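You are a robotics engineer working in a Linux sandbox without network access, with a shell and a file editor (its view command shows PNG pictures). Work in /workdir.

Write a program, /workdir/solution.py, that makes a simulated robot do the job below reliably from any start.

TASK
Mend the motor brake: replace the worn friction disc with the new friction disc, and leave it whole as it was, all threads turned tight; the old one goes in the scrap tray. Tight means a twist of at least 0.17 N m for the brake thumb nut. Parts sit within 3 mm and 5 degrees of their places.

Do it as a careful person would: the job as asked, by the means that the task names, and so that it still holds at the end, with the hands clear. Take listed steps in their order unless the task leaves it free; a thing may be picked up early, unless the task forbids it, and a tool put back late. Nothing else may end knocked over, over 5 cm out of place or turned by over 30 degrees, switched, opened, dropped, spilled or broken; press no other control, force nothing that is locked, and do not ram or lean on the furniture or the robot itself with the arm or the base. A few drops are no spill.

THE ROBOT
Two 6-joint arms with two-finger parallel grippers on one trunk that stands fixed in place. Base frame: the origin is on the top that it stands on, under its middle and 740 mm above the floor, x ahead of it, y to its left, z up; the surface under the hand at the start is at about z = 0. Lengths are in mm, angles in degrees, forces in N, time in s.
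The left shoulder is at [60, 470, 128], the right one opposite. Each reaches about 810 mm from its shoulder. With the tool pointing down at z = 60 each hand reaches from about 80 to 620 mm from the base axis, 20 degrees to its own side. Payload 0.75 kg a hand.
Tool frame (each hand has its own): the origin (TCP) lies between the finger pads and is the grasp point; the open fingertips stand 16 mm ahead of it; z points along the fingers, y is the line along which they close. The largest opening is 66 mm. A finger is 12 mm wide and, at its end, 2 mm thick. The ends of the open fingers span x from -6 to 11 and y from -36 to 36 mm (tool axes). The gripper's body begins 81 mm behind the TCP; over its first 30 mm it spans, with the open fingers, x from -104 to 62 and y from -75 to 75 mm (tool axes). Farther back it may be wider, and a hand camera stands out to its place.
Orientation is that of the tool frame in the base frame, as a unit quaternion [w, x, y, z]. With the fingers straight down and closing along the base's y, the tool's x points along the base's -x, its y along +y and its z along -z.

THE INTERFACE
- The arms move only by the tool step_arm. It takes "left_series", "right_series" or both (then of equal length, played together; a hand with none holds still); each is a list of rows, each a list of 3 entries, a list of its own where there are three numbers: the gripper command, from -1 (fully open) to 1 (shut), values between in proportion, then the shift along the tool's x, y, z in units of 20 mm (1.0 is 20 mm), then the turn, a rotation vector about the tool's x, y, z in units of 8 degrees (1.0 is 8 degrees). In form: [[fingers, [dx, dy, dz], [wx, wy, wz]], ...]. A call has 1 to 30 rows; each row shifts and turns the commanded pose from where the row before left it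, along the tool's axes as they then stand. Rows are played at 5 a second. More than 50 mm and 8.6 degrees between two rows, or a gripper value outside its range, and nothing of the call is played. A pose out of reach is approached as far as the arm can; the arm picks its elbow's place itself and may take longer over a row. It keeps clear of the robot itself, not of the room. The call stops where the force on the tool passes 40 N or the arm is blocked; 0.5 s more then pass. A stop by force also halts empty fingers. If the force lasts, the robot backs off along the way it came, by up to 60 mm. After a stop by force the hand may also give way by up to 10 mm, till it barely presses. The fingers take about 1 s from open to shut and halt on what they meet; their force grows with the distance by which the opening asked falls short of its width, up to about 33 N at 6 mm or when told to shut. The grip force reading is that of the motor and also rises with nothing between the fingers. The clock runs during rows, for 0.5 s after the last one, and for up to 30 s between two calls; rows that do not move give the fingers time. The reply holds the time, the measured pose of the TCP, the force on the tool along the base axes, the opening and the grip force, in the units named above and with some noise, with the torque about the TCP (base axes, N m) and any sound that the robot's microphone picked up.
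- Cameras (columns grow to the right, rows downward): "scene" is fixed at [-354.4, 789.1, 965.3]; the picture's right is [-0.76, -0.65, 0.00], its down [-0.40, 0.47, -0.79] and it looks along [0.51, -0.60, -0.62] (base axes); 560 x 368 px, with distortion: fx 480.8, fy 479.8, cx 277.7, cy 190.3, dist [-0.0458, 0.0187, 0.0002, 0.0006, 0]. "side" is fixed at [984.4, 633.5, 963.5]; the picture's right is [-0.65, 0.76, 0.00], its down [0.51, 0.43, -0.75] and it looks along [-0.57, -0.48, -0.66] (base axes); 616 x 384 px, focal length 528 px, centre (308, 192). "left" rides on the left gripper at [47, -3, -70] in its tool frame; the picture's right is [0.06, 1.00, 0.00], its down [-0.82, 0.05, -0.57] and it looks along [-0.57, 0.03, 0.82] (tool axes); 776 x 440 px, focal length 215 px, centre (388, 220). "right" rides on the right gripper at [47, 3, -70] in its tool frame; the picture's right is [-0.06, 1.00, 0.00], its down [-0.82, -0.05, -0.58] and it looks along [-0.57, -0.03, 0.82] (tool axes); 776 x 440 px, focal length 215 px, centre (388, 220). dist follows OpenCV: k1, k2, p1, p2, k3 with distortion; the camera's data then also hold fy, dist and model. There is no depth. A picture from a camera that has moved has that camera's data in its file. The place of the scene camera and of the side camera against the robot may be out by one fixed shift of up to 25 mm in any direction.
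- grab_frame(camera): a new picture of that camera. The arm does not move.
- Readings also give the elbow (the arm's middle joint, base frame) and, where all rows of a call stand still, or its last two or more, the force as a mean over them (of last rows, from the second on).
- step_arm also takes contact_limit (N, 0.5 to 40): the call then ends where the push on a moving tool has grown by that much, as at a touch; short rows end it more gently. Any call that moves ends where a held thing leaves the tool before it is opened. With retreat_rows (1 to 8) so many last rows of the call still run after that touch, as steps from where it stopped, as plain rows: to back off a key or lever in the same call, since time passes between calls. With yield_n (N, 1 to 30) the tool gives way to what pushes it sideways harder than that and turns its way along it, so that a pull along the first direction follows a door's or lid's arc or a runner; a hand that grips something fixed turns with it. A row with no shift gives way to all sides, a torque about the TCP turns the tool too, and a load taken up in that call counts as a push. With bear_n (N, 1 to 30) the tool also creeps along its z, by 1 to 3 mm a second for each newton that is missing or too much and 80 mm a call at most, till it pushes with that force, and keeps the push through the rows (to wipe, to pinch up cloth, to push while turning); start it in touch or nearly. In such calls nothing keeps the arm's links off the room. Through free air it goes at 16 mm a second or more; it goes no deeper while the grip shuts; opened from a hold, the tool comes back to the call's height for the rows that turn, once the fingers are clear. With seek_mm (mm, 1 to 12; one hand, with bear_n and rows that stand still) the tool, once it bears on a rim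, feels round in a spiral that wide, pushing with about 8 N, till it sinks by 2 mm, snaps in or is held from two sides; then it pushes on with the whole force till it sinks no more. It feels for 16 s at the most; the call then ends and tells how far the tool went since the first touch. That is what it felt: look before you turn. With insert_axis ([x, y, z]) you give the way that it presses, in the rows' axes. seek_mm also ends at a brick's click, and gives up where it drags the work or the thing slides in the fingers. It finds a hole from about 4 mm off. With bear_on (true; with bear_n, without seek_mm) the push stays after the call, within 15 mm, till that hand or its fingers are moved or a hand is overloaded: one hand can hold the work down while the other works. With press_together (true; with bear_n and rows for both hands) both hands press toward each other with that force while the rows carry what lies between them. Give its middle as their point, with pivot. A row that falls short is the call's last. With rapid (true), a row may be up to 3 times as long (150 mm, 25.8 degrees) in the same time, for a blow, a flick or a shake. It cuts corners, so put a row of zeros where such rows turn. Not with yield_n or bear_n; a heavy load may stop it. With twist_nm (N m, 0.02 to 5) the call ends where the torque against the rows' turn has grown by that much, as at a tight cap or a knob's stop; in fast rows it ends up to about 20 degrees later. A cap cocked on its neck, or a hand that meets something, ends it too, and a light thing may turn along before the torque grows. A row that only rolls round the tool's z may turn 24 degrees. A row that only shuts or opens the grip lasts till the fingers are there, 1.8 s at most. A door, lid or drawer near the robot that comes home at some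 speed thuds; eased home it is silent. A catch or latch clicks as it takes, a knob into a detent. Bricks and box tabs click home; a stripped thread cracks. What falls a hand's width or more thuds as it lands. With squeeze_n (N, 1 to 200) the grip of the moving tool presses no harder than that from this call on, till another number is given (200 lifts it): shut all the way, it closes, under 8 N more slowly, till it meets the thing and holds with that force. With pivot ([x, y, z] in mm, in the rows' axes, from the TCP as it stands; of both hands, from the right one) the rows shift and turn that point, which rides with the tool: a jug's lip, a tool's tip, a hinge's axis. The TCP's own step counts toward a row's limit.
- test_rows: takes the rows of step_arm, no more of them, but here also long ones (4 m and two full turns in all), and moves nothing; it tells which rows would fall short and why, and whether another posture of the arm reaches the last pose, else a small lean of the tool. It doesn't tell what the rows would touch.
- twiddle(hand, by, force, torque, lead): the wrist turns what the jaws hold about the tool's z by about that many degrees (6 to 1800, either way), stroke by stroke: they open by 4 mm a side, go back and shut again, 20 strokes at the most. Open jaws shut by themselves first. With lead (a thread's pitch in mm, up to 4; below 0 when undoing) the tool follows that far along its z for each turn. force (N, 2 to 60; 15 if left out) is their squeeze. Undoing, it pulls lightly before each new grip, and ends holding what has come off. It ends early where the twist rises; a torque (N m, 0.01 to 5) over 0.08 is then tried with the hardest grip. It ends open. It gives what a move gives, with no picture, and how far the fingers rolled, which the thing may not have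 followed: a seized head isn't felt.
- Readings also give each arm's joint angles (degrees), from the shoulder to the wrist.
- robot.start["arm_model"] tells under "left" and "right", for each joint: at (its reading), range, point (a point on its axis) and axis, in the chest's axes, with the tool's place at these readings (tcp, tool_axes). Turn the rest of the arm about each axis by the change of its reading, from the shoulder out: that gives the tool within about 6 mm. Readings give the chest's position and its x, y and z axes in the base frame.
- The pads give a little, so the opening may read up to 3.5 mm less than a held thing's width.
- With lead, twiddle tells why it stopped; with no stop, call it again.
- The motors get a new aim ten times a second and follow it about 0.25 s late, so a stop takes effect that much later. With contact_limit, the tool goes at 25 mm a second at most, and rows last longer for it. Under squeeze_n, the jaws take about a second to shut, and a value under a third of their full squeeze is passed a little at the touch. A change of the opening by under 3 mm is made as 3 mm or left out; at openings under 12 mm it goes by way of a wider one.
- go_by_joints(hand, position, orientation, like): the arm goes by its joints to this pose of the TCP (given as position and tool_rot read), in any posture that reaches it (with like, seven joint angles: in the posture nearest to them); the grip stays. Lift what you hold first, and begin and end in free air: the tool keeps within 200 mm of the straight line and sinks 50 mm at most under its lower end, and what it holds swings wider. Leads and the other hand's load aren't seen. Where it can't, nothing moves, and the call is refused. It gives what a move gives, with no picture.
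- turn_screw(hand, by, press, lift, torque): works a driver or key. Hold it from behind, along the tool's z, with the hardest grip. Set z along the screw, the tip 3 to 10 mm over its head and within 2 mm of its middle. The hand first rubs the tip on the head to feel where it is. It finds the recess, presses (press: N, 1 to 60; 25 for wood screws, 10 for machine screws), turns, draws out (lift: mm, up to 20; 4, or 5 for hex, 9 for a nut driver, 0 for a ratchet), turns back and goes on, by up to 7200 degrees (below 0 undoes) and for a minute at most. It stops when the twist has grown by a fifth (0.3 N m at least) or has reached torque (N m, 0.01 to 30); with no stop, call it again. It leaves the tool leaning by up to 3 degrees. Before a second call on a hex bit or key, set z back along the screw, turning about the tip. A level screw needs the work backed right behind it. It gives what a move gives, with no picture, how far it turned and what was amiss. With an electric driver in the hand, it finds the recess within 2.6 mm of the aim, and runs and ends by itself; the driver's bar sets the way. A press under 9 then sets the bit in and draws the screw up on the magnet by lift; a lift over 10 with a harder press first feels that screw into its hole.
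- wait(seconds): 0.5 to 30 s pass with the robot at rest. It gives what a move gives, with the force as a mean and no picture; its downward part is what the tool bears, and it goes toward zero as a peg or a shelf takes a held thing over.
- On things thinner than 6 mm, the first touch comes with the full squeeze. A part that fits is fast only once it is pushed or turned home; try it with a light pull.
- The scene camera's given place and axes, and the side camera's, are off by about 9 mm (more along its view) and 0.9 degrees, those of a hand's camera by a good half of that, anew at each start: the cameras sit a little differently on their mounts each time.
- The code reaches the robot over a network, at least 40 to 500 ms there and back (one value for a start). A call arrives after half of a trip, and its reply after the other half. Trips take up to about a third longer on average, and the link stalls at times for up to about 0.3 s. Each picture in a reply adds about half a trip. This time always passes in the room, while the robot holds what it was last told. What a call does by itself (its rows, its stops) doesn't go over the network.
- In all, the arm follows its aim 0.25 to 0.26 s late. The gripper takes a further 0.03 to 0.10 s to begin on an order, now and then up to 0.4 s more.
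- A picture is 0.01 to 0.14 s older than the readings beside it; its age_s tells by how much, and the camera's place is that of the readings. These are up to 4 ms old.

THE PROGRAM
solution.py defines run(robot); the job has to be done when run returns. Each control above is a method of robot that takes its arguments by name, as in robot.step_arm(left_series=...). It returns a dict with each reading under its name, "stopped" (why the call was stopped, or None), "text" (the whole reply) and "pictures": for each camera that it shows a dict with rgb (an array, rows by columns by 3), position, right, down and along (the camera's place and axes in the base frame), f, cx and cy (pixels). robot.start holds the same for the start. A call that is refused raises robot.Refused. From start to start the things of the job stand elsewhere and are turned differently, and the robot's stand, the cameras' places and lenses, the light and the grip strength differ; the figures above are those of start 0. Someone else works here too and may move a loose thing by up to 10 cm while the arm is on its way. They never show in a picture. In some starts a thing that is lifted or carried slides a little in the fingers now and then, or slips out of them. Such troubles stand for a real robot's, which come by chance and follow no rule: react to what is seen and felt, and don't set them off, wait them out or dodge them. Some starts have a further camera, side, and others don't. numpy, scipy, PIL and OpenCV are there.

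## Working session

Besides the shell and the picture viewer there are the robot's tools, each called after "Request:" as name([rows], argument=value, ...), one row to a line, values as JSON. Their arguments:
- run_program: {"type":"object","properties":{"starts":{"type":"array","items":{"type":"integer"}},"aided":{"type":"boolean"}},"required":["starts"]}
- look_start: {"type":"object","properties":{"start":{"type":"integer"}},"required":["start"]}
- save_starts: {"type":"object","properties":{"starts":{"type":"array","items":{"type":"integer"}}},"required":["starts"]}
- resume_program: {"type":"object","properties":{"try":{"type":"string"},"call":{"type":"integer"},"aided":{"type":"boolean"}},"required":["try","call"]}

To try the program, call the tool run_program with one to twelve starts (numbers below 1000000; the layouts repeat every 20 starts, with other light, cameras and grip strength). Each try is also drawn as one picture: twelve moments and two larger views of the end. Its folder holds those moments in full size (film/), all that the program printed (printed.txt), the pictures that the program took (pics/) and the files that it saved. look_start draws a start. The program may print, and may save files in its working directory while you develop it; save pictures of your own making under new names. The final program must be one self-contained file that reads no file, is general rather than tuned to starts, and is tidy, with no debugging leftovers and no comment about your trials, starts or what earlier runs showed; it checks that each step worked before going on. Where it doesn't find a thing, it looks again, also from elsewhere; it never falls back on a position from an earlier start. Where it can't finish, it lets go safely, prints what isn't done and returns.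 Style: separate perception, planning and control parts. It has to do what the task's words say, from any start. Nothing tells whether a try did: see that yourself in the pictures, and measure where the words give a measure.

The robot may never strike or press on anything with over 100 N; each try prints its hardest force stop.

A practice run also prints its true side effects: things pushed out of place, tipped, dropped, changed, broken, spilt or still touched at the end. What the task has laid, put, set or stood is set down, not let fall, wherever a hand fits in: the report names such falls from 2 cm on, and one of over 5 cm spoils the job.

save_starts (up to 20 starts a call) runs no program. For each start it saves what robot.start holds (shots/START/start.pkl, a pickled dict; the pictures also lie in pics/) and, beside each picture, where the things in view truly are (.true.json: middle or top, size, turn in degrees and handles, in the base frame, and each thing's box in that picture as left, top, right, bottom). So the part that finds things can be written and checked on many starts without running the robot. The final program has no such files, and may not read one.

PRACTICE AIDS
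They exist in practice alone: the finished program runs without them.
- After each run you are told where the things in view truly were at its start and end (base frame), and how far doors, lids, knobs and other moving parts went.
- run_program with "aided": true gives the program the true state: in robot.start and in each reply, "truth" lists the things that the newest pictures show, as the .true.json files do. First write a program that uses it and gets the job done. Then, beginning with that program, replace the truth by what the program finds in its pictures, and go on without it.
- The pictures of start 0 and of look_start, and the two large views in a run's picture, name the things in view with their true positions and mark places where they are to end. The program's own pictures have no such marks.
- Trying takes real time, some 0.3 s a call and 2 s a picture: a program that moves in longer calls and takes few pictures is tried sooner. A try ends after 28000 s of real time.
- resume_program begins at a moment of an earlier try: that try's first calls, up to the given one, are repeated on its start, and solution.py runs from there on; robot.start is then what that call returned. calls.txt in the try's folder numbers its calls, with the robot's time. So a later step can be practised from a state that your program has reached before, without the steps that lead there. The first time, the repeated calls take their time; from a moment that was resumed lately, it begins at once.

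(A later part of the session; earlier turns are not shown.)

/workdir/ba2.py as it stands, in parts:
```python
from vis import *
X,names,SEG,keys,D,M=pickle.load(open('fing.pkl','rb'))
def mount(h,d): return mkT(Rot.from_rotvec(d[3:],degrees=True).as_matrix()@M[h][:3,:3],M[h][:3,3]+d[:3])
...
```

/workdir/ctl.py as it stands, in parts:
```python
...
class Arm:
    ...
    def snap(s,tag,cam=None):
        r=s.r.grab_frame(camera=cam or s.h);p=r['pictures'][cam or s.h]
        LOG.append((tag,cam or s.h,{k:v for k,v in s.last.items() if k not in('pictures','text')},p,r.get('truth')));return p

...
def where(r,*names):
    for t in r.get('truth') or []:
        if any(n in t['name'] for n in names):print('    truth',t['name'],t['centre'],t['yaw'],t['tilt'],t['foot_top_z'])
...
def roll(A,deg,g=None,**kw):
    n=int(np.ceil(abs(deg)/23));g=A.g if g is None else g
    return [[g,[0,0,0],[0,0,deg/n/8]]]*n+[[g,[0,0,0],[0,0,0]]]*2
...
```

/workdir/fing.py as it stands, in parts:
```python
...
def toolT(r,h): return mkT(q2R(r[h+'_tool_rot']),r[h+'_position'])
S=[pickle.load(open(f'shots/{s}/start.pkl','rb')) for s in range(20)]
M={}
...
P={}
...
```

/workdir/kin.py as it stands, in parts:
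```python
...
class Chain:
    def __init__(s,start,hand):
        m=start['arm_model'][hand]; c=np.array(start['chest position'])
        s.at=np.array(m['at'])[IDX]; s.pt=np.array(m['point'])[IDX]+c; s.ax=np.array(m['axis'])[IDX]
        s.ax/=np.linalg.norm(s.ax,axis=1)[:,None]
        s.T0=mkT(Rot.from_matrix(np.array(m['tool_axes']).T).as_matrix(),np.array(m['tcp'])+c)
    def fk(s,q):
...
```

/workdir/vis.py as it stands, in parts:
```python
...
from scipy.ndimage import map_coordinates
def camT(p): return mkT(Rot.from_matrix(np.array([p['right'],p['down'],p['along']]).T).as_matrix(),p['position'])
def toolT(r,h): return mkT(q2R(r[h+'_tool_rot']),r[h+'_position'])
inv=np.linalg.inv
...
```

View /workdir/v/a.png

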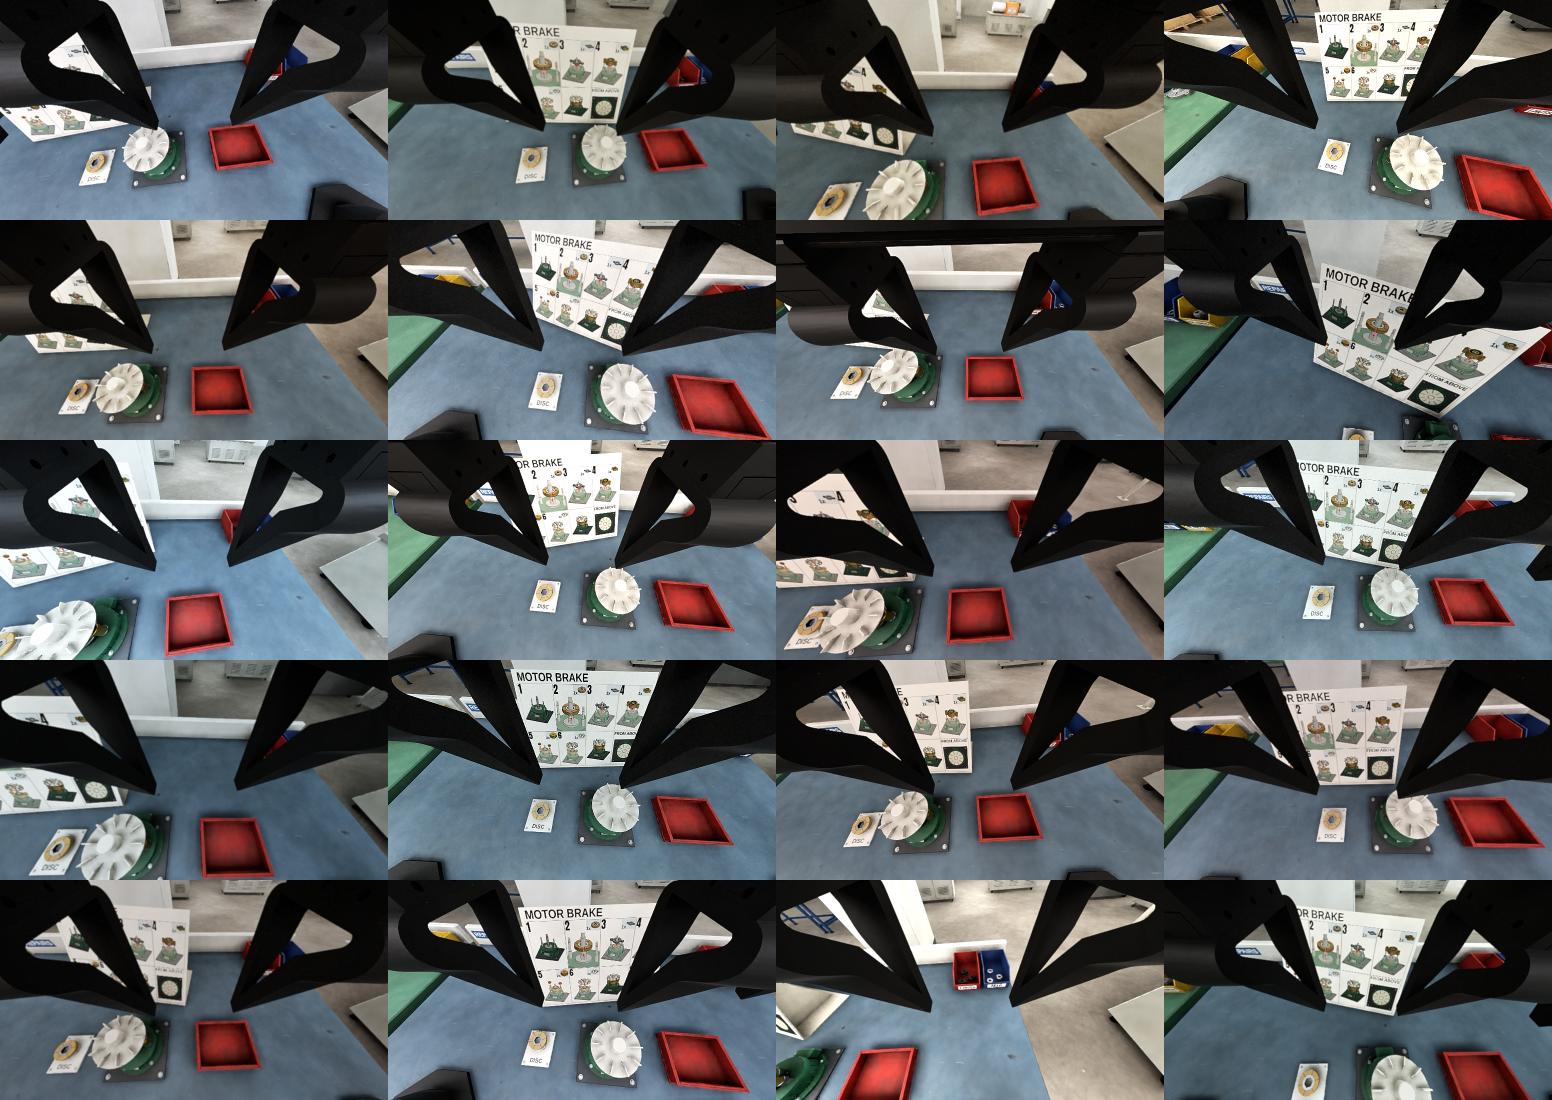

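```bash
mkdir -p /workdir/src; cd /workdir/src; cat > a_geom.py <<'E'
"""Replace the friction disc of a motor brake with a two-armed robot.

The fan, both thumb nuts, the magnet and the armature are taken off and laid on
free table; the worn disc goes into the scrap tray, and everything is built up
again on the new disc.  All aiming is done by fitting edge models of the brake
and its parts to the pictures of the hand cameras.

Lengths are in mm, angles in degrees, forces in N, torques in N m; a pose is a
4 x 4 matrix.
"""
from dataclasses import dataclass

import cv2
import numpy as np
from numpy.linalg import inv, norm
from scipy.spatial.transform import Rotation


class Trouble(Exception):
    """A step did not work."""


class Dropped(Trouble):
    """The part is not in the fingers."""


# ---------------------------------------------------------------------------
# Geometry
# ---------------------------------------------------------------------------

def frame(position, rotation=np.eye(3)):
    pose = np.eye(4)
    pose[:3, :3], pose[:3, 3] = rotation, position
    return pose


def twist(step):
    """The pose for a shift and a rotation vector, given as six numbers."""
    return frame(step[:3], Rotation.from_rotvec(step[3:], degrees=True).as_matrix())


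def untwist(pose):
    return np.r_[pose[:3, 3], Rotation.from_matrix(pose[:3, :3]).as_rotvec(degrees=True)]


def upright(x=0., y=0., z=0., yaw=0.):
    return twist(np.array([x, y, z, 0, 0, yaw], float))


def raised(pose, height):
    return upright(z=height) @ pose


def apply(pose, points):
    return points @ pose[:3, :3].T + pose[:3, 3]


def gap(pose, goal):
    """Shift and turn from a pose to a goal, along the base axes."""
    return np.r_[goal[:3, 3] - pose[:3, 3], untwist(goal @ inv(pose))[3:]]


def between(start, goal, share):
    return start @ twist(share * untwist(inv(start) @ goal))


def bearing(vector):
    return np.degrees(np.arctan2(vector[1], vector[0]))


def yaw_of(pose):
    return bearing(pose[:2, 0])


def lean_of(pose):
    return np.degrees(np.arccos(np.clip(pose[2, 2], -1, 1)))


def wrap(angle, period=360.):
    return (angle + period / 2) % period - period / 2


def grid(*axes):
    return np.stack(np.meshgrid(*axes, indexing="ij"), -1).reshape(-1, len(axes))


def span(reach, step):
    return np.arange(-(reach // step), reach // step + 1) * step


def spread(*sigmas):
    return np.diag(np.square(sigmas, dtype=float))


class Chain:
    """Kinematics of one arm, from the model that the robot gives."""

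    MOVING = [0, 1, 3, 4, 5, 6]

    def __init__(self, start, hand):
        model = start["arm_model"][hand]
        chest = np.array(start["chest position"])
        self.home, self.limits, points, axes = (
            np.array(model[key])[self.MOVING] for key in ("at", "range", "point", "axis"))
        self.points = points + chest
        self.axes = axes / norm(axes, axis=1, keepdims=True)
        self.tool = frame(chest + model["tcp"], Rotation.from_matrix(np.transpose(model["tool_axes"])).as_matrix())
        self.shoulder = self.points[1]

    def forward(self, joints):
        """The tool's pose, and its change for each degree of each joint."""
        turns = Rotation.from_rotvec(self.axes * (joints - self.home)[:, None], degrees=True).as_matrix()
        pose, axes, points = np.eye(4), [], []
        for turn, axis, point in zip(turns, self.axes, self.points):
            axes.append(pose[:3, :3] @ axis)
            points.append(apply(pose, point))
            pose = pose @ frame(point - turn @ point, turn)
        pose = pose @ self.tool
        return pose, np.c_[np.radians(np.cross(axes, pose[:3, 3] - points)), axes].T

    def pose(self, joints):
        return self.forward(joints)[0]

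    def inverse(self, goal, joints):
        for _ in range(30):
            pose, jacobian = self.forward(joints)
            error = gap(pose, goal)
            if abs(error).max() < 1e-3:
                break
            step = np.linalg.solve(jacobian.T @ jacobian + 1e-6 * np.eye(6), jacobian.T @ error)
            joints = joints + step * min(1, 15 / abs(step).max())
        return joints


E
cat > b_models.py <<'E'
# ---------------------------------------------------------------------------
# Shapes of the brake, its parts and the fingers
# ---------------------------------------------------------------------------

class Solid:
    """An upright convex prism.

    `shows` names the edges that can be seen on it: the front and rear halves
    of its top rim (f, r), its bottom rim (b) and its sides (s).  `shade` is 1
    or -1 where it is always lighter or darker than what surrounds it.  With no
    height it is a mark on another solid and hides nothing.
    """

    def __init__(self, corners, bottom, top, shows="fr", shade=0, samples=1):
        self.corners, self.bottom, self.top = np.array(corners, float), bottom, top
        self.shows, self.shade = shows, shade
        self.sides = np.roll(self.corners, -1, 0) - self.corners
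        self.along = self.sides / norm(self.sides, axis=1, keepdims=True)
        self.outward = np.c_[self.along[:, 1], -self.along[:, 0]]
        self.offsets = (self.outward * self.corners).sum(1)
        self.shares = (np.arange(samples) + .5) / samples

    def edges(self, eye):
        """Rows of point, direction and shade; the solid lies left of the direction."""
        front = self.outward @ eye[:2] > self.offsets
        rows = [np.zeros((0, 7))]
        for key, sides, height in (("f", front, self.top), ("r", ~front, self.top), ("b", front, self.bottom + .1)):
            if key in self.shows:
                for share in self.shares:
                    points = (self.corners + share * self.sides)[sides]
                    ones = np.ones(len(points))
                    rows.append(np.c_[points, height * ones, self.along[sides], 0 * ones, self.shade * ones])
        if "s" in self.shows:
            heights = np.arange(self.bottom + 2, self.top - 1, 4)
            for index in np.flatnonzero(front != np.roll(front, 1)):
                way = -1 if front[index] else 1
                rows += [[[*self.corners[index], z, 0, 0, way, self.shade]] for z in heights]
        return np.vstack(rows)

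    def hides(self, eye, points):
        if self.top == self.bottom:
            return np.zeros(len(points), bool)
        normals = np.vstack([np.c_[self.outward, 0 * self.offsets], [[0, 0, 1], [0, 0, -1]]])
        offsets = np.r_[self.offsets - .2, self.top + .05, -self.bottom]
        rates = (points - eye) @ normals.T + 1e-12
        crossings = (offsets - normals @ eye) / rates
        enters = np.where(rates < 0, crossings, -np.inf).max(1)
        leaves = np.where(rates > 0, crossings, np.inf).min(1)
        return (enters < leaves) & (enters < 1) & (leaves > 0)


def polygon(inradius, count, x=0, y=0):
    angles = (np.arange(count) + .5) * 2 * np.pi / count
    return inradius / np.cos(np.pi / count) * np.c_[np.cos(angles), np.sin(angles)] + (x, y)


def cylinder(radius, bottom, top, shows="fr", shade=0, x=0, y=0):
    return Solid(polygon(radius, int(12 + radius), x, y), bottom, top, shows, shade)


def circle(radius, height, shade=0, y=0):
    return cylinder(radius, height + .1, height + .1, shade=shade, y=y)


def block(xs, ys, bottom, top, shows="fr", samples=4):
    (x0, x1), (y0, y1) = sorted(xs), sorted(ys)
    return Solid([(x0, y0), (x1, y0), (x1, y1), (x0, y1)], bottom, top, shows, samples=samples)


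def ears(radius, neck, hole, height, shade):
    return [solid for side in (1, -1) for solid in (
        cylinder(radius, 0, height, y=side * STUD_Y), circle(hole, height, shade, side * STUD_Y),
        block((-neck, neck), (side * 26, side * 36), 0, height))]


STUD_Y, STUD_TOP, SLEEVE_TOP, HUB_TOP, SHAFT_TOP = 41., 114., 76., 68., 140.

BRAKE = [
    block((-80, 80), (-80, 80), 0, 7.5, "rb", 24), cylinder(66, 7.5, 16, "rb"), cylinder(52, 16, 44, ""),
    cylinder(55, 44, 52), block((50, 72), (-20, 20), 20, 44), block((-58, -50), (-20, 20), 18, 40, ""),
    cylinder(25, 55, 58), Solid(polygon(9, 6), 58, 66, ""),
    cylinder(7, 66, 121.5, "s"), cylinder(5.9, 121.5, SHAFT_TOP - 1, "rs"), circle(4.8, SHAFT_TOP),
    *(solid for i, j in grid((1, -1), (1, -1)) for solid in (
        cylinder(5.9, 7.5, 8.5, "fr", 1, 68.3 * i, 68.3 * j), cylinder(4.4, 8.5, 12, "", 0, 68.3 * i, 68.3 * j),
        cylinder(4.6, 16, 17, "fr", 1, 41.6 * i, 41.6 * j), cylinder(3.4, 17, 20, "", 0, 41.6 * i, 41.6 * j))),
    *(solid for y in (STUD_Y, -STUD_Y) for solid in (
        cylinder(4.7, 52, SLEEVE_TOP - .7, "rs", y=y), cylinder(3, SLEEVE_TOP - .7, STUD_TOP - .9, "fr", y=y)))]

FAN = [cylinder(52, 0, 3, "rb", 1), cylinder(13, 3, 32, "fr"),
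       *(Solid(apply(upright(yaw=18 + 36 * k), np.array([[34., -1, 0], [52, -1, 0], [52, 1, 0], [34, 1, 0]]))[:, :2],
               3, 15, "") for k in range(10))]
NUT = [cylinder(11.8, 3.3, 14), circle(3.1, 14, -1), cylinder(7, 0, 3.3, "")]
MAGNET = [cylinder(29, 0, 26), circle(24, 26, -1), circle(14, 26, 1), circle(9, 26), *ears(8.5, 6.5, 3.6, 26, 0)]
ARMATURE = [cylinder(29, 0, 8), circle(12.9, 8), *ears(9.5, 7.1, 6, 8, 0)]
DISC = [cylinder(26, 0, 9), circle(15.2, 9), Solid(polygon(9.3, 6), 9.1, 9.1, samples=5)]

# Straight edges of the +y finger when fully open, in the tool frame: ends, samples, shade.
FINGER_EDGES = [
    ((6.06, 32.98, 16.73), (0.24, 32.85, 16.40), 6, 1), ((-2.32, 33.12, 14.28), (-24.53, 39.28, -48.02), 30, 1),
    ((8.33, 35.94, 15.24), (16.15, 53.19, -23.56), 20, -1), ((10.83, 39.85, -43.19), (18.33, 40.96, -51.18), 10, 1),
    ((9.46, 39.72, -41.20), (8.21, 38.99, -34.50), 8, -1), ((16.31, 40.85, -54.58), (6.08, 40.76, -54.63), 10, 1)]
FINGER_HULLS = [
    [(8, 33, 16.5), (-1.7, 32.9, 16.5), (8, 35.5, 16.5), (-1.7, 35.5, 16.5), (-28, 40, -58), (10, 38, -43),
     (17, 57, -34), (19, 62, -45), (-28, 60, -58)],
    [(10, 38, -38), (17, 57, -34), (24, 38, -46), (24, 76, -46), (26, 38, -56), (26, 76, -56), (-40, 38, -66),
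     (-40, 76, -66), (22, 38, -66), (22, 76, -66)]]
OPEN = 66.


@dataclass(eq=False)
class Part:
    """A loose part.  Its frame lies in the middle of its underside."""

    name: str
    solids: list
    seat: np.ndarray     # its pose in the assembled brake
    width: float         # where it is gripped
    pinch: float         # height of that grip
    period: float        # turn after which it fits again; 0 if it is round
    colour: str
    tint_radius: float   # radius at which its top shows that colour
    place: str = "brake"
    pose: np.ndarray = None

    @property
    def height(self):
        return max(solid.top for solid in self.solids)

    @property
    def radius(self):
        return max(norm(solid.corners, axis=1).max() for solid in self.solids)

    @property
    def opening(self):
        return min(OPEN, self.width + 14)


E
cat > c_see.py <<'E'
# ---------------------------------------------------------------------------
# Perception
# ---------------------------------------------------------------------------

COLOURS = {
    "table": lambda r, g, b: (b > 1.1 * r) & (g > 1.02 * r) & (b > .95 * g) & (b > 30),
    "green": lambda r, g, b: (g > 1.3 * r) & (g > 1.12 * b) & (g > 20),
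    "red": lambda r, g, b: (r > 1.7 * g) & (r > 1.7 * b) & (r > 40),
    "yellow": lambda r, g, b: (r > 1.25 * b) & (g > 1.08 * b) & (r > .9 * g) & (r > 35),
    "white": lambda r, g, b: (np.minimum(r, b) > 110) & (b < 1.15 * r) & (r < 1.25 * b),
    "grey": lambda r, g, b: (b < 1.3 * r) & (r < 1.25 * b) & (g < 1.2 * r),
    "dark": lambda r, g, b: (np.maximum(g, b) < 110) & (b < 1.3 * r + 8) & (r < 1.6 * g + 8),
}


@dataclass
class Fit:
    pose: np.ndarray         # of the shape, in the camera's frame
    covariance: np.ndarray   # of a twist of that pose
    quality: float           # share of the edge points that lie on an edge of the picture


class Picture:
    """One picture of a hand camera, and the fitting of shapes to it."""

    def __init__(self, shot):
        self.image = cv2.GaussianBlur(shot["rgb"].astype(np.float32), (0, 0), .6)
        self.focal, self.centre = shot["f"], np.array([shot["cx"], shot["cy"]]) - .5
        self.size = np.array(self.image.shape[1::-1])
        self.blind = np.zeros(self.image.shape[:2], np.uint8)
        self.in_front = []

    def project(self, points):
        return points[..., :2] / np.maximum(points[..., 2:], 1) * self.focal + self.centre

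    def sample(self, image, pixels):
        pixels = pixels.astype(np.float32)
        return cv2.remap(image, pixels[..., 0], pixels[..., 1], cv2.INTER_CUBIC, borderMode=cv2.BORDER_REPLICATE)

    def lookup(self, image, pixels):
        columns, rows = np.moveaxis(np.clip(np.rint(pixels), 0, self.size - 1).astype(int), -1, 0)
        return image[rows, columns]

    def clear(self, pixels):
        return ((pixels > 3) & (pixels < self.size - 4)).all(-1) & (self.lookup(self.blind, pixels) == 0)

    def coloured(self, name):
        return COLOURS[name](*np.moveaxis(cv2.GaussianBlur(self.image, (0, 0), 1), -1, 0))

    def blank_fingers(self, mount, opening):
        for side in (1, -1):
            for hull in FINGER_HULLS:
                corners = apply(inv(mount), (np.array(hull) + (0, (opening - OPEN) / 2, 0)) * (1, side, 1))
                cv2.fillConvexPoly(self.blind, cv2.convexHull(self.project(corners).astype(np.int32)), 1)
        self.blind = cv2.dilate(self.blind, np.ones((7, 7)))

    def edges(self, solids, pose):
        """The edge points of a shape that nothing hides."""
        eye = inv(pose)[:3, 3]
        rows = np.vstack([solid.edges(eye) for solid in solids])
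        for others, other_pose in [(solids, pose)] + self.in_front:
            points = apply(inv(other_pose) @ pose, rows[:, :3])
            rows = rows[~np.any([solid.hides(inv(other_pose)[:3, 3], points) for solid in others], 0)]
        return rows

    def trace(self, rows, pose, shifts=np.zeros(3)):
        """Pixels of edge points, and the normals that point out of the shape there."""
        points = apply(pose, rows[:, :3] + shifts)
        pixels = self.project(points)
        along = self.project(points + .01 * rows[:, 3:6] @ pose[:3, :3].T) - pixels
        along /= norm(along, axis=-1, keepdims=True) + 1e-12
        return pixels, np.stack([-along[..., 1], along[..., 0]], -1)

    def scores(self, rows, pose, shifts, blur=1.):
        """How well the edge points lie on edges of the picture after each of these shifts."""
        image = np.log(cv2.GaussianBlur(self.image, (0, 0), blur) + 30)
        slopes = np.stack([cv2.Sobel(image, -1, 1, 0), cv2.Sobel(image, -1, 0, 1)], -1) * blur / 8
        result = []
        for chunk in np.array_split(shifts, 1 + len(shifts) * len(rows) // 200000):
            pixels, normals = self.trace(rows, pose, chunk[:, None])
            slope = self.lookup(slopes, pixels)
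            across = np.einsum("...cd,...d->...c", slope, normals)
            power, total = (across ** 2).sum(-1), (slope ** 2).sum((-1, -2))
            score = (2 * power * (rows[:, 6] * across.sum(-1) <= 0) - total) / (total + .04 ** 2)
            clear = self.clear(pixels)
            result.append((score * clear).sum(1) / np.maximum(clear.sum(1), .6 * len(rows)))
        return np.concatenate(result)

    def nearest_edges(self, pixels, normals, shades, reach):
        """Distance along each normal to the likeliest edge, and that edge's contrast."""
        steps = np.arange(-reach - 1, reach + 1.01, .25)
        line = pixels[:, None] + steps[:, None] * normals[:, None]
        profile = sum(self.sample(self.image, line + k * normals[:, None, ::-1] * (-1, 1)) for k in (-1, 0, 1)) / 3
        slope, steps = profile[:, 4:] - profile[:, :-4], steps[2:-2]
        contrast = norm(slope, axis=2) * (shades[:, None] * slope.sum(2) <= 0)
        before, here, after = contrast[:, :-2], contrast[:, 1:-1], contrast[:, 2:]
        merit = (here >= before) * (here > after) * here / (here + 40) * np.exp(-1.4 * (steps[1:-1] / reach) ** 2)
        best = np.arange(len(merit)), merit.argmax(1)
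        bend = np.minimum(before - 2 * here + after, -1e-6)[best]
        distance = steps[1:-1][best[1]] + .25 * np.clip(.5 * (before - after)[best] / bend, -1, 1)
        return distance, here[best] * (merit[best] > 0)

    def fit(self, shape, pose, covariance, reaches=(5, 4, 3, 3, 2, 2), start=None):
        """Fit a shape (solids, or fixed edge rows) that is expected at `pose` within `covariance`."""
        expected, prior = pose, inv(covariance)
        pose = pose if start is None else start
        for reach in reaches:
            rows = self.edges(shape, pose) if isinstance(shape, list) else shape
            pixels, normals = self.trace(rows, pose)
            clear = self.clear(pixels)
            if clear.sum() < 12:
                return Fit(expected, covariance, 0.)
            points, pixels, normals = rows[clear, :3], pixels[clear], normals[clear]
            distance, contrast = self.nearest_edges(pixels, normals, rows[clear, 6], reach)
            found = pixels + distance[:, None] * normals
            for _ in range(3):
                seen = apply(pose, points)
                misfit = ((self.project(seen) - found) * normals).sum(1)
                rate = np.c_[normals, -(normals * seen[:, :2]).sum(1) / seen[:, 2]] * self.focal / seen[:, 2:]
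                rate = rate @ pose[:3, :3]
                jacobian = np.c_[rate, np.radians(np.cross(points, rate))]
                weights = contrast ** 2 / (contrast ** 2 + 150) / (1 + (4 * misfit / reach) ** 2) / .8 ** 2
                information = jacobian.T @ (jacobian * weights[:, None]) + prior
                pull = jacobian.T @ (weights * misfit) + prior @ untwist(inv(expected) @ pose)
                pose = pose @ twist(-np.linalg.solve(information, pull))
        return Fit(pose, inv(information), float(np.mean((abs(misfit) < .8) & (contrast > 6))))


def find_mount(picture, nominal):
    """The camera's true pose in the tool frame, from the outline of the open fingers."""
    rows = []
    for side in (1, -1):
        for first, last, count, shade in FINGER_EDGES:
            points = np.linspace(first, last, count) * (1, side, 1)
            rows += [[*point, *(points[1] - points[0]), -shade * side] for point in points]
    rows, pose = np.array(rows), inv(nominal)
    shifts = grid(span(14, 2), span(9, 1.5), span(20, 2))
    best = shifts[np.argsort(-picture.scores(rows, pose, shifts, 2.5))[:12]]
    fits = [picture.fit(rows, pose, spread(8, 8, 8, .5, .5, .5), (8, 6, 4, 3, 2, 2), pose @ frame(shift))
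            for shift in best]
    fit = max(fits, key=lambda fit: fit.quality)
    return inv(fit.pose), fit.quality


E
cd ..; cat > t_mount.py <<'E'
import pickle,time,sys
exec(''.join(open(f'src/{f}.py').read() for f in('a_geom','b_models','c_see')))
np.set_printoptions(precision=2,suppress=True,linewidth=200)
def camT(p): return frame(p['position'],Rotation.from_matrix(np.array([p['right'],p['down'],p['along']]).T).as_matrix())
def toolT(r,h): q=r[h+'_tool_rot'];return frame(r[h+'_position'],Rotation.from_quat([*q[1:],q[0]]).as_matrix())
X,names,SEG,keys,D,M=pickle.load(open('fing.pkl','rb'))
for s in range(20):
    S=pickle.load(open(f'shots/{s}/start.pkl','rb'))
    for h in('left','right'):
        p=S['pictures'][h];N=inv(toolT(S,h))@camT(p);t=time.time();m,q=find_mount(Picture(p),N)
        print(s,h,p['f'],p['cx'],p['cy'],'q %.2f'%q,gap(M[h],m),gap(M[h],m)-D[keys.index((s,h))],'%.1fs'%(time.time()-t))
E
python3 t_mount.py
```

```text
0 left 214.7 388.0 220.0 q 1.00 [-2.7   1.61 -0.44 -0.05  0.08 -0.16] [ 0.01  0.08  0.04  0.04 -0.03  0.04] 0.3s
0 right 214.7 388.0 220.0 q 0.98 [ 0.73  1.56 -0.4   0.25  0.67  0.3 ] [ 0.02 -0.16  0.01 -0.04 -0.02 -0.07] 0.3s
1 left 214.7 388.0 220.0 q 0.96 [-1.08 -2.78 -3.8  -0.47 -0.28 -0.3 ] [ 0.    0.17 -0.02  0.07  0.02  0.07] 0.3s
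1 right 214.7 388.0 220.0 q 0.98 [-6.14 -2.08  4.76  0.46 -0.13  0.11] [-0.03  0.06  0.03  0.04  0.    0.03] 0.3s
2 left 214.7 388.0 220.0 q 0.99 [-2.16 -2.02 12.73  0.18 -0.5  -0.41] [ 0.02 -0.    0.73  0.13 -0.21 -0.02] 0.3s
2 right 214.7 388.0 220.0 q 0.95 [-0.58 -1.06 -7.98  0.33 -0.01  0.05] [ 0.07 -0.18 -0.01 -0.08 -0.02 -0.08] 0.3s
3 left 214.7 388.0 220.0 q 1.00 [-3.62 -0.69  7.51  0.13 -0.57  0.04] [-0.04 -0.02  0.   -0.01  0.02 -0.  ] 0.3s
3 right 214.7 388.0 220.0 q 1.00 [ 6.21 -0.39 -5.13 -0.19 -0.6  -0.33] [-0.05  0.02  0.02  0.01  0.01  0.01] 0.3s
4 left 214.7 388.0 220.0 q 0.99 [ 3.91 -1.57 -5.62 -0.37 -0.5  -0.43] [ 0.03  0.09  0.02  0.04 -0.02  0.04] 0.3s
4 right 214.7 388.0 220.0 q 0.96 [ 1.64 -5.79 -6.2   0.21 -0.31 -0.63] [ 0.16 -0.38  0.11 -0.18 -0.11 -0.1 ] 0.3s
5 left 214.7 388.0 220.0 q 0.97 [-4.96  0.24  4.93  0.02 -0.21 -0.26] [ 0.04  0.02 -0.    0.01 -0.01  0.01] 0.3s
5 right 214.7 388.0 220.0 q 0.98 [-2.05 -7.11  4.8   0.43 -0.46 -0.23] [ 0.07 -0.11 -0.01 -0.06 -0.04 -0.03] 0.3s
6 left 214.7 388.0 220.0 q 0.94 [-3.49  0.46 12.57  0.23 -0.32  0.27] [-1.83 -1.09  9.81 -2.85 -1.11 -0.23] 0.3s
6 right 214.7 388.0 220.0 q 0.96 [  1.9   -0.69 -13.56  -0.25   0.13   0.19] [ 0.03  0.02  0.02  0.01 -0.03  0.01] 0.3s
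7 left 214.7 388.0 220.0 q 0.99 [ 4.82  2.42 -6.09  0.25  0.11 -0.09] [ 0.02 -0.02  0.02 -0.01 -0.03 -0.01] 0.3s
7 right 214.7 388.0 220.0 q 1.00 [  2.78  -0.4  -12.9   -0.32  -0.09   0.43] [ 0.01 -0.03  0.01 -0.02 -0.02 -0.01] 0.3s
8 left 214.7 388.0 220.0 q 0.98 [ 0.53  1.24 10.93  0.08 -0.1  -0.05] [ 0.01 -0.    0.01 -0.   -0.01 -0.  ] 0.3s
8 right 214.7 388.0 220.0 q 0.97 [ 1.93 -1.5  -1.84  0.01 -0.1   0.07] [ 0.01 -0.03  0.01 -0.01 -0.01 -0.02] 0.3s
9 left 214.7 388.0 220.0 q 0.99 [ 5.4  -1.71 -6.33 -0.34  0.31  0.22] [ 0.07 -0.03 -0.   -0.01 -0.04 -0.01] 0.3s
9 right 214.7 388.0 220.0 q 0.99 [ 6.67 -2.99  0.78  0.18 -0.05 -0.24] [ 0.06  0.    0.   -0.   -0.03 -0.  ] 0.3s
10 left 214.7 388.0 220.0 q 0.97 [ 0.2   0.77 -5.75 -0.11  0.14  0.41] [ 0.05 -0.02 -0.01 -0.01 -0.01 -0.01] 0.3s
10 right 214.7 388.0 220.0 q 0.97 [-6.72  1.36  2.59 -0.36  0.83 -0.44] [ 0.04  0.01 -0.   -0.   -0.02  0.01] 0.3s
11 left 214.7 388.0 220.0 q 0.97 [ 1.48  2.97  2.26  0.31  0.07 -0.37] [-0.01  0.04 -0.    0.02  0.01  0.02] 0.3s
11 right 214.7 388.0 220.0 q 0.98 [-4.67 -1.5   3.53  0.05  0.12  0.3 ] [ 0.   -0.04  0.01 -0.01 -0.   -0.01] 0.3s
12 left 214.7 388.0 220.0 q 0.92 [ 9.05 -4.34 -2.76  0.53  0.44 -0.02] [-0.06 -0.04  0.03 -0.02  0.01 -0.02] 0.3s
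12 right 214.7 388.0 220.0 q 0.98 [-4.36  1.18  5.35 -0.   -0.37 -0.25] [-0.04  0.09  0.01  0.04 -0.    0.05] 0.3s
13 left 214.7 388.0 220.0 q 1.00 [-0.47 -2.31  7.97 -0.47 -0.11  0.04] [ 0.04 -0.02  0.   -0.   -0.01 -0.01] 0.3s
13 right 214.7 388.0 220.0 q 0.99 [ 5.77 -0.19  1.63 -0.26 -0.1  -0.18] [ 0.06  0.06  0.    0.02 -0.02  0.02] 0.3s
14 left 214.7 388.0 220.0 q 0.93 [ 4.38 -4.62 -0.9   0.07  0.29 -0.04] [ 0.03  0.04  0.02  0.02 -0.03  0.02] 0.3s
14 right 214.7 388.0 220.0 q 0.98 [-3.99  1.86  3.38 -0.32 -0.06 -0.15] [ 0.02  0.03  0.02  0.01 -0.02  0.02] 0.3s
15 left 214.7 388.0 220.0 q 0.98 [-7.62 -1.74  2.95 -1.11  0.24  0.33] [-0.04  0.03  0.01  0.01  0.01  0.01] 0.3s
15 right 214.7 388.0 220.0 q 0.95 [-4.84  2.29  2.58  0.04 -0.42  0.4 ] [-0.05 -0.02  0.01 -0.01  0.02 -0.01] 0.3s
16 left 214.7 388.0 220.0 q 0.99 [ 2.13  1.06 -7.77 -0.26 -0.31 -0.26] [ 0.04  0.04 -0.03  0.01 -0.01  0.02] 0.3s
16 right 214.7 388.0 220.0 q 0.99 [-4.26 -0.42  0.17  0.04  0.01 -0.16] [ 0.05  0.02  0.01  0.01 -0.04  0.01] 0.3s
17 left 214.7 388.0 220.0 q 1.00 [ 0.16 -1.79  1.56  0.11 -0.29 -0.23] [ 0.05  0.01 -0.01  0.   -0.02  0.  ] 0.3s
17 right 214.7 388.0 220.0 q 0.98 [ 3.21  1.44  0.18  0.37 -0.14  0.46] [ 0.06 -0.04 -0.   -0.02 -0.03 -0.02] 0.3s
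18 left 214.7 388.0 220.0 q 0.91 [-0.95  3.67  7.79  0.07  0.37 -0.08] [-0.01 -0.03 -0.   -0.02  0.   -0.02] 0.3s
18 right 214.7 388.0 220.0 q 1.00 [-1.99  1.61  6.21  0.14 -0.49  0.46] [-0.01 -0.03  0.   -0.    0.01 -0.02] 0.3s
19 left 214.7 388.0 220.0 q 0.97 [-1.58  3.44 -4.57  0.35  0.2   0.18] [ 0.04 -0.03 -0.01 -0.01 -0.02 -0.01] 0.3s
19 right 214.7 388.0 220.0 q 0.99 [ 2.48 -2.63 -6.18  0.05  0.32 -0.56] [ 0.1  -0.01  0.02 -0.01 -0.07  0.  ] 0.3s
```

```bash
cd /workdir; python3 - <<'E'
import pickle,numpy as np
from kin import *
M=pickle.load(open('runs/008_start0/mov.pkl','rb'))
S=pickle.load(open('shots/0/start.pkl','rb'))
for h in('left','right'):
    C=Chain(S,h);A=[];B=[]
    for m in M:
        if m[0]!=h:continue
        _,tag,q0,q,cq,qf,d,mv,F=m;T,J=C.fk(qf)
        Jm=np.vstack([J[:3]*180/np.pi/1000,J[3:]]);A.append(inv:=np.linalg.inv(Jm.T)[:3]*(cq-qf));B.append(F)
    A=np.array(A);B=np.array(B)
    X=np.concatenate([A,np.array([np.linalg.inv(np.vstack([C.fk(m[5])[1][:3]*180/np.pi/1000,C.fk(m[5])[1][3:]]).T)[:3] for m in M if m[0]==h])],2).reshape(-1,12)
    k=np.linalg.lstsq(X,-B.ravel(),rcond=None)[0];print(h,'K Nm/deg',k[:6],'const',k[6:],'res',np.std(X@k+B.ravel()))
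E
cat runs/008_start0/report* 2>/dev/null | head -50; ls runs/008_start0; grep -n "STOP" -r runs/*/printed.txt | head
```

```text
left K Nm/deg [ 0.54  1.57  1.99 -4.01 -0.72  0.01] const [-21.18 -11.39 -10.71   0.33 -10.04  21.5 ] res 3.5650654674704643
right K Nm/deg [ 0.4   1.18  1.48 21.27 -0.21  0.52] const [ 11.45 -25.35 -26.55 -30.86 -25.63  -9.91] res 4.4936474300909355
calls.txt
film
film.png
log.pkl
mov.pkl
pics
printed.txt
solution.py
```

```bash
cd /workdir/src; python3 - <<'E'
import re
s=open('c_see.py').read()
s=s.replace('''        self.in_front = []
''','')
s=s.replace('''    def blank_fingers(self, mount, opening):
        for side in (1, -1):
            for hull in FINGER_HULLS:
                corners = apply(inv(mount), (np.array(hull) + (0, (opening - OPEN) / 2, 0)) * (1, side, 1))
                cv2.fillConvexPoly(self.blind, cv2.convexHull(self.project(corners).astype(np.int32)), 1)
        self.blind = cv2.dilate(self.blind, np.ones((7, 7)))
''','''    def blank(self, corners, margin=3):
        """Ignore what lies behind a convex thing with these corners in the camera's frame."""
        hull = cv2.convexHull(np.rint(self.project(corners)).astype(np.int32))
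        cv2.fillConvexPoly(self.blind, hull, 1)
        cv2.polylines(self.blind, [hull], True, 1, 2 * margin)

    def blank_fingers(self, mount, opening):
        for side in (1, -1):
            for hull in FINGER_HULLS:
                self.blank(apply(inv(mount), (np.array(hull) + (0, (opening - OPEN) / 2, 0)) * (1, side, 1)), 2)

    def blank_solids(self, solids, pose):
        for solid in solids:
            self.blank(apply(pose, np.array([(*xy, z) for xy in solid.corners for z in (solid.bottom, solid.top)])))
''')
s=s.replace('''        for others, other_pose in [(solids, pose)] + self.in_front:
            points = apply(inv(other_pose) @ pose, rows[:, :3])
            rows = rows[~np.any([solid.hides(inv(other_pose)[:3, 3], points) for solid in others], 0)]
        return rows
''','''        for solid in solids:
            rows = rows[~solid.hides(eye, rows[:, :3])]
        return rows
''')
s=s.replace('''

def find_mount(''','''
    def search(self, solids, pose, covariance, reach, yaws=(0,)):
        """Try a shape at all level shifts within `reach` and at these turns; return fits of the best."""
        step = 2.5 * norm(pose[:3, 3]) / self.focal
        shifts = grid(span(reach, step), span(reach, step), [0.])
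        turned = [pose @ upright(yaw=yaw) for yaw in yaws]
        scores = []
        for trial, yaw in zip(turned, yaws):
            rows = self.edges(solids, trial)
            scores.append(self.scores(rows[::1 + len(rows) // 160], trial, apply(upright(yaw=-yaw), shifts), 1.6))
        scores, fits = np.array(scores), []
        for _ in range(4):
            turn, shift = np.unravel_index(scores.argmax(), scores.shape)
            scores[np.ix_(abs(np.array(yaws) - yaws[turn]) < 25, norm(shifts - shifts[shift], axis=1) < 4 * step)] = -9
            trial = pose @ upright(*shifts[shift], yaws[turn])
            fits.append(self.fit(solids, trial, covariance, (7, 6, 5, 4, 3, 3, 2, 2)))
        return sorted(fits, key=lambda fit: -fit.quality)

    def share_of(self, colour, points):
        """The share of these points of the camera's frame that show a colour."""
        pixels = self.project(points)
        pixels = pixels[self.clear(pixels)]
        return self.lookup(self.coloured(colour), pixels).mean() if len(pixels) else 0.

    def map_of(self, colour, camera, height):
        """Which cells of the table's map show a colour, taken to lie at this height."""
        points = apply(inv(camera), np.c_[CELLS, np.full(len(CELLS), height)])
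        pixels = self.project(points)
        return (self.lookup(self.coloured(colour), pixels) & self.clear(pixels)).reshape(MAP_SHAPE)


def middle_of_patch(cells, size):
    """The middle of the densest patch of about this size on a map, or None."""
    density = cv2.GaussianBlur(cells.astype(np.float32), (0, 0), size / 3 / CELL, borderType=cv2.BORDER_CONSTANT)
    return CELLS[density.argmax()] if density.max() > .15 else None


def find_mount(''')
s=s.replace('''

@dataclass
class Fit''','''
CELL = 4.
MAP_X, MAP_Y = np.arange(20, 480, CELL), np.arange(-520, 520, CELL)
CELLS, MAP_SHAPE = grid(MAP_X, MAP_Y), (len(MAP_X), len(MAP_Y))


@dataclass
class Fit''')
s+='''class Alignment:
    """Kalman filter for the zero errors of both arms' joints and for the brake's place."""

    ZERO_ERRORS = (.7, 1.2, 1.5, 2.5, 2.5, 2.5)
    DRIFT = np.array([.4, .6, .7, 1, 1, 1])
    SLOTS = {"left": slice(0, 6), "right": slice(6, 12)}

    def __init__(self):
        self.state = np.zeros(15)
        self.covariance = spread(*self.ZERO_ERRORS, *self.ZERO_ERRORS, 50, 50, 20)

    @property
    def brake(self):
        return upright(*self.state[12:14], 0, self.state[14])

    def offsets(self, hand):
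        return self.state[self.SLOTS[hand]]

    def loosen(self, hand, degrees):
        self.covariance[self.SLOTS[hand], self.SLOTS[hand]] += spread(*self.DRIFT * degrees)

    def expect(self, arm, state=None):
        """The brake's pose in an arm's camera."""
        state = self.state if state is None else state
        camera = arm.chain.pose(arm.joints + state[self.SLOTS[arm.hand]]) @ arm.mount
        return inv(camera) @ upright(*state[12:14], 0, state[14])

    def rates(self, arm, state):
        back = inv(self.expect(arm, state))
        return np.transpose([untwist(back @ self.expect(arm, state + 1e-3 * unit)) * 1e3 for unit in np.eye(15)])

    def doubt(self, arm):
        rates = self.rates(arm, self.state)
        return rates @ self.covariance @ rates.T + spread(.3, .3, .5, .06, .06, .06)

    def update(self, arm, fit):
        state = self.state
        for _ in range(3):
            rates = self.rates(arm, state)
            noise = fit.covariance + spread(.1, .1, .2, .03, .03, .03)
            gain = self.covariance @ rates.T @ inv(rates @ self.covariance @ rates.T + noise)
            state = self.state + gain @ (untwist(inv(self.expect(arm, state)) @ fit.pose) + rates @ (state - self.state))
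        self.state, self.covariance = state, self.covariance - gain @ rates @ self.covariance


'''
open('c_see.py','w').write(s)
s=open('b_models.py').read()
s=s.replace('''        self.shares = (np.arange(samples) + .5) / samples
''','''        self.shares = (np.arange(samples) + .5) / samples

    def moved(self, pose, visible=True):
        corners, lift = self.corners @ pose[:2, :2].T + pose[:2, 3], pose[2, 3]
        return Solid(corners, self.bottom + lift, self.top + lift, self.shows * visible, self.shade, len(self.shares))
''')
s=s.replace('''
# Straight edges''','''TRAY = [block((-60, 60), (-80, 80), 35, 35, samples=14)]

# Straight edges''')
open('b_models.py','w').write(s)
E
cd ..; cat > t_find.py <<'E'
import pickle,time,sys,glob,json
exec(''.join(open(f'src/{f}.py').read() for f in('a_geom','b_models','c_see')))
np.set_printoptions(precision=2,suppress=True,linewidth=200)
def camT(p): return frame(p['position'],Rotation.from_matrix(np.array([p['right'],p['down'],p['along']]).T).as_matrix())
def toolT(r,h): q=r[h+'_tool_rot'];return frame(r[h+'_position'],Rotation.from_quat([*q[1:],q[0]]).as_matrix())
o=[]
for s in range(20):
    S=pickle.load(open(f'shots/{s}/start.pkl','rb'))
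    for h in(['left'] if s%2 and s!=7 or s==18 else ['right']):
        p=S['pictures'][h];N=inv(toolT(S,h))@camT(p);P=Picture(p);m,q=find_mount(P,N);P.blank_fingers(m,66)
        im=np.zeros((440,776,3),np.uint8)
        for c,col in(('grey',(128,128,128)),('dark',(50,50,50)),('white',(255,255,255)),('table',(200,80,0)),('green',(0,200,0)),('red',(0,0,255)),('yellow',(0,220,255))): im[P.coloured(c)]=col
        im[P.blind>0]=(60,0,60);o.append(cv2.resize(im[::-1,::-1],None,fx=.5,fy=.5,interpolation=cv2.INTER_AREA))
        t=P.image[P.coloured('table')&(P.blind==0)];print(s,h,np.median(t,0),np.percentile(t[:,2]/t[:,0],[5,50,95]),np.percentile(t[:,1]/t[:,0],[5,50,95]))
cv2.imwrite('v/a.png',np.vstack([np.hstack(o[i:i+4]) for i in range(0,20,4)]))
E
python3 t_find.py
```

```text
0 right [106.01 129.5  152.54] [1.32 1.43 1.52] [1.16 1.22 1.27]
1 left [ 92.14 109.34 116.13] [1.2  1.26 1.34] [1.15 1.19 1.24]
2 right [85.23 97.4  99.86] [1.13 1.18 1.23] [1.11 1.15 1.18]
3 left [117.73 135.71 143.46] [1.14 1.22 1.3 ] [1.1  1.15 1.2 ]
4 right [ 92.08 104.99 111.98] [1.15 1.22 1.28] [1.1  1.14 1.18]
5 left [113.52 134.99 152.79] [1.24 1.34 1.42] [1.12 1.18 1.23]
6 right [107.39 124.23 136.95] [1.2  1.27 1.34] [1.11 1.15 1.19]
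7 right [ 90.33 109.69 127.63] [1.35 1.41 1.51] [1.17 1.22 1.27]
8 right [111.43 147.96 176.29] [1.28 1.58 1.68] [1.17 1.32 1.37]
9 left [114.17 134.68 149.63] [1.21 1.31 1.38] [1.12 1.18 1.22]
10 right [ 87.72  99.82 112.75] [1.2  1.28 1.35] [1.09 1.14 1.18]
11 left [109.87 135.55 151.49] [1.28 1.37 1.45] [1.17 1.23 1.27]
12 right [ 65.94  87.14 103.28] [1.3  1.57 1.64] [1.18 1.33 1.37]
13 left [ 94.65 119.92 136.92] [1.32 1.44 1.52] [1.19 1.26 1.31]
14 right [ 95.53 109.64 120.69] [1.2  1.26 1.31] [1.11 1.14 1.18]
15 left [ 94.37 107.   121.02] [1.23 1.29 1.35] [1.1  1.14 1.17]
16 right [ 80.23  94.44 106.34] [1.26 1.33 1.39] [1.14 1.18 1.22]
17 left [100.43 122.31 143.08] [1.29 1.42 1.5 ] [1.15 1.22 1.26]
18 left [70.49 84.67 94.24] [1.26 1.34 1.42] [1.15 1.2  1.25]
19 left [ 73.7   94.61 106.43] [1.37 1.45 1.51] [1.24 1.28 1.32]
```

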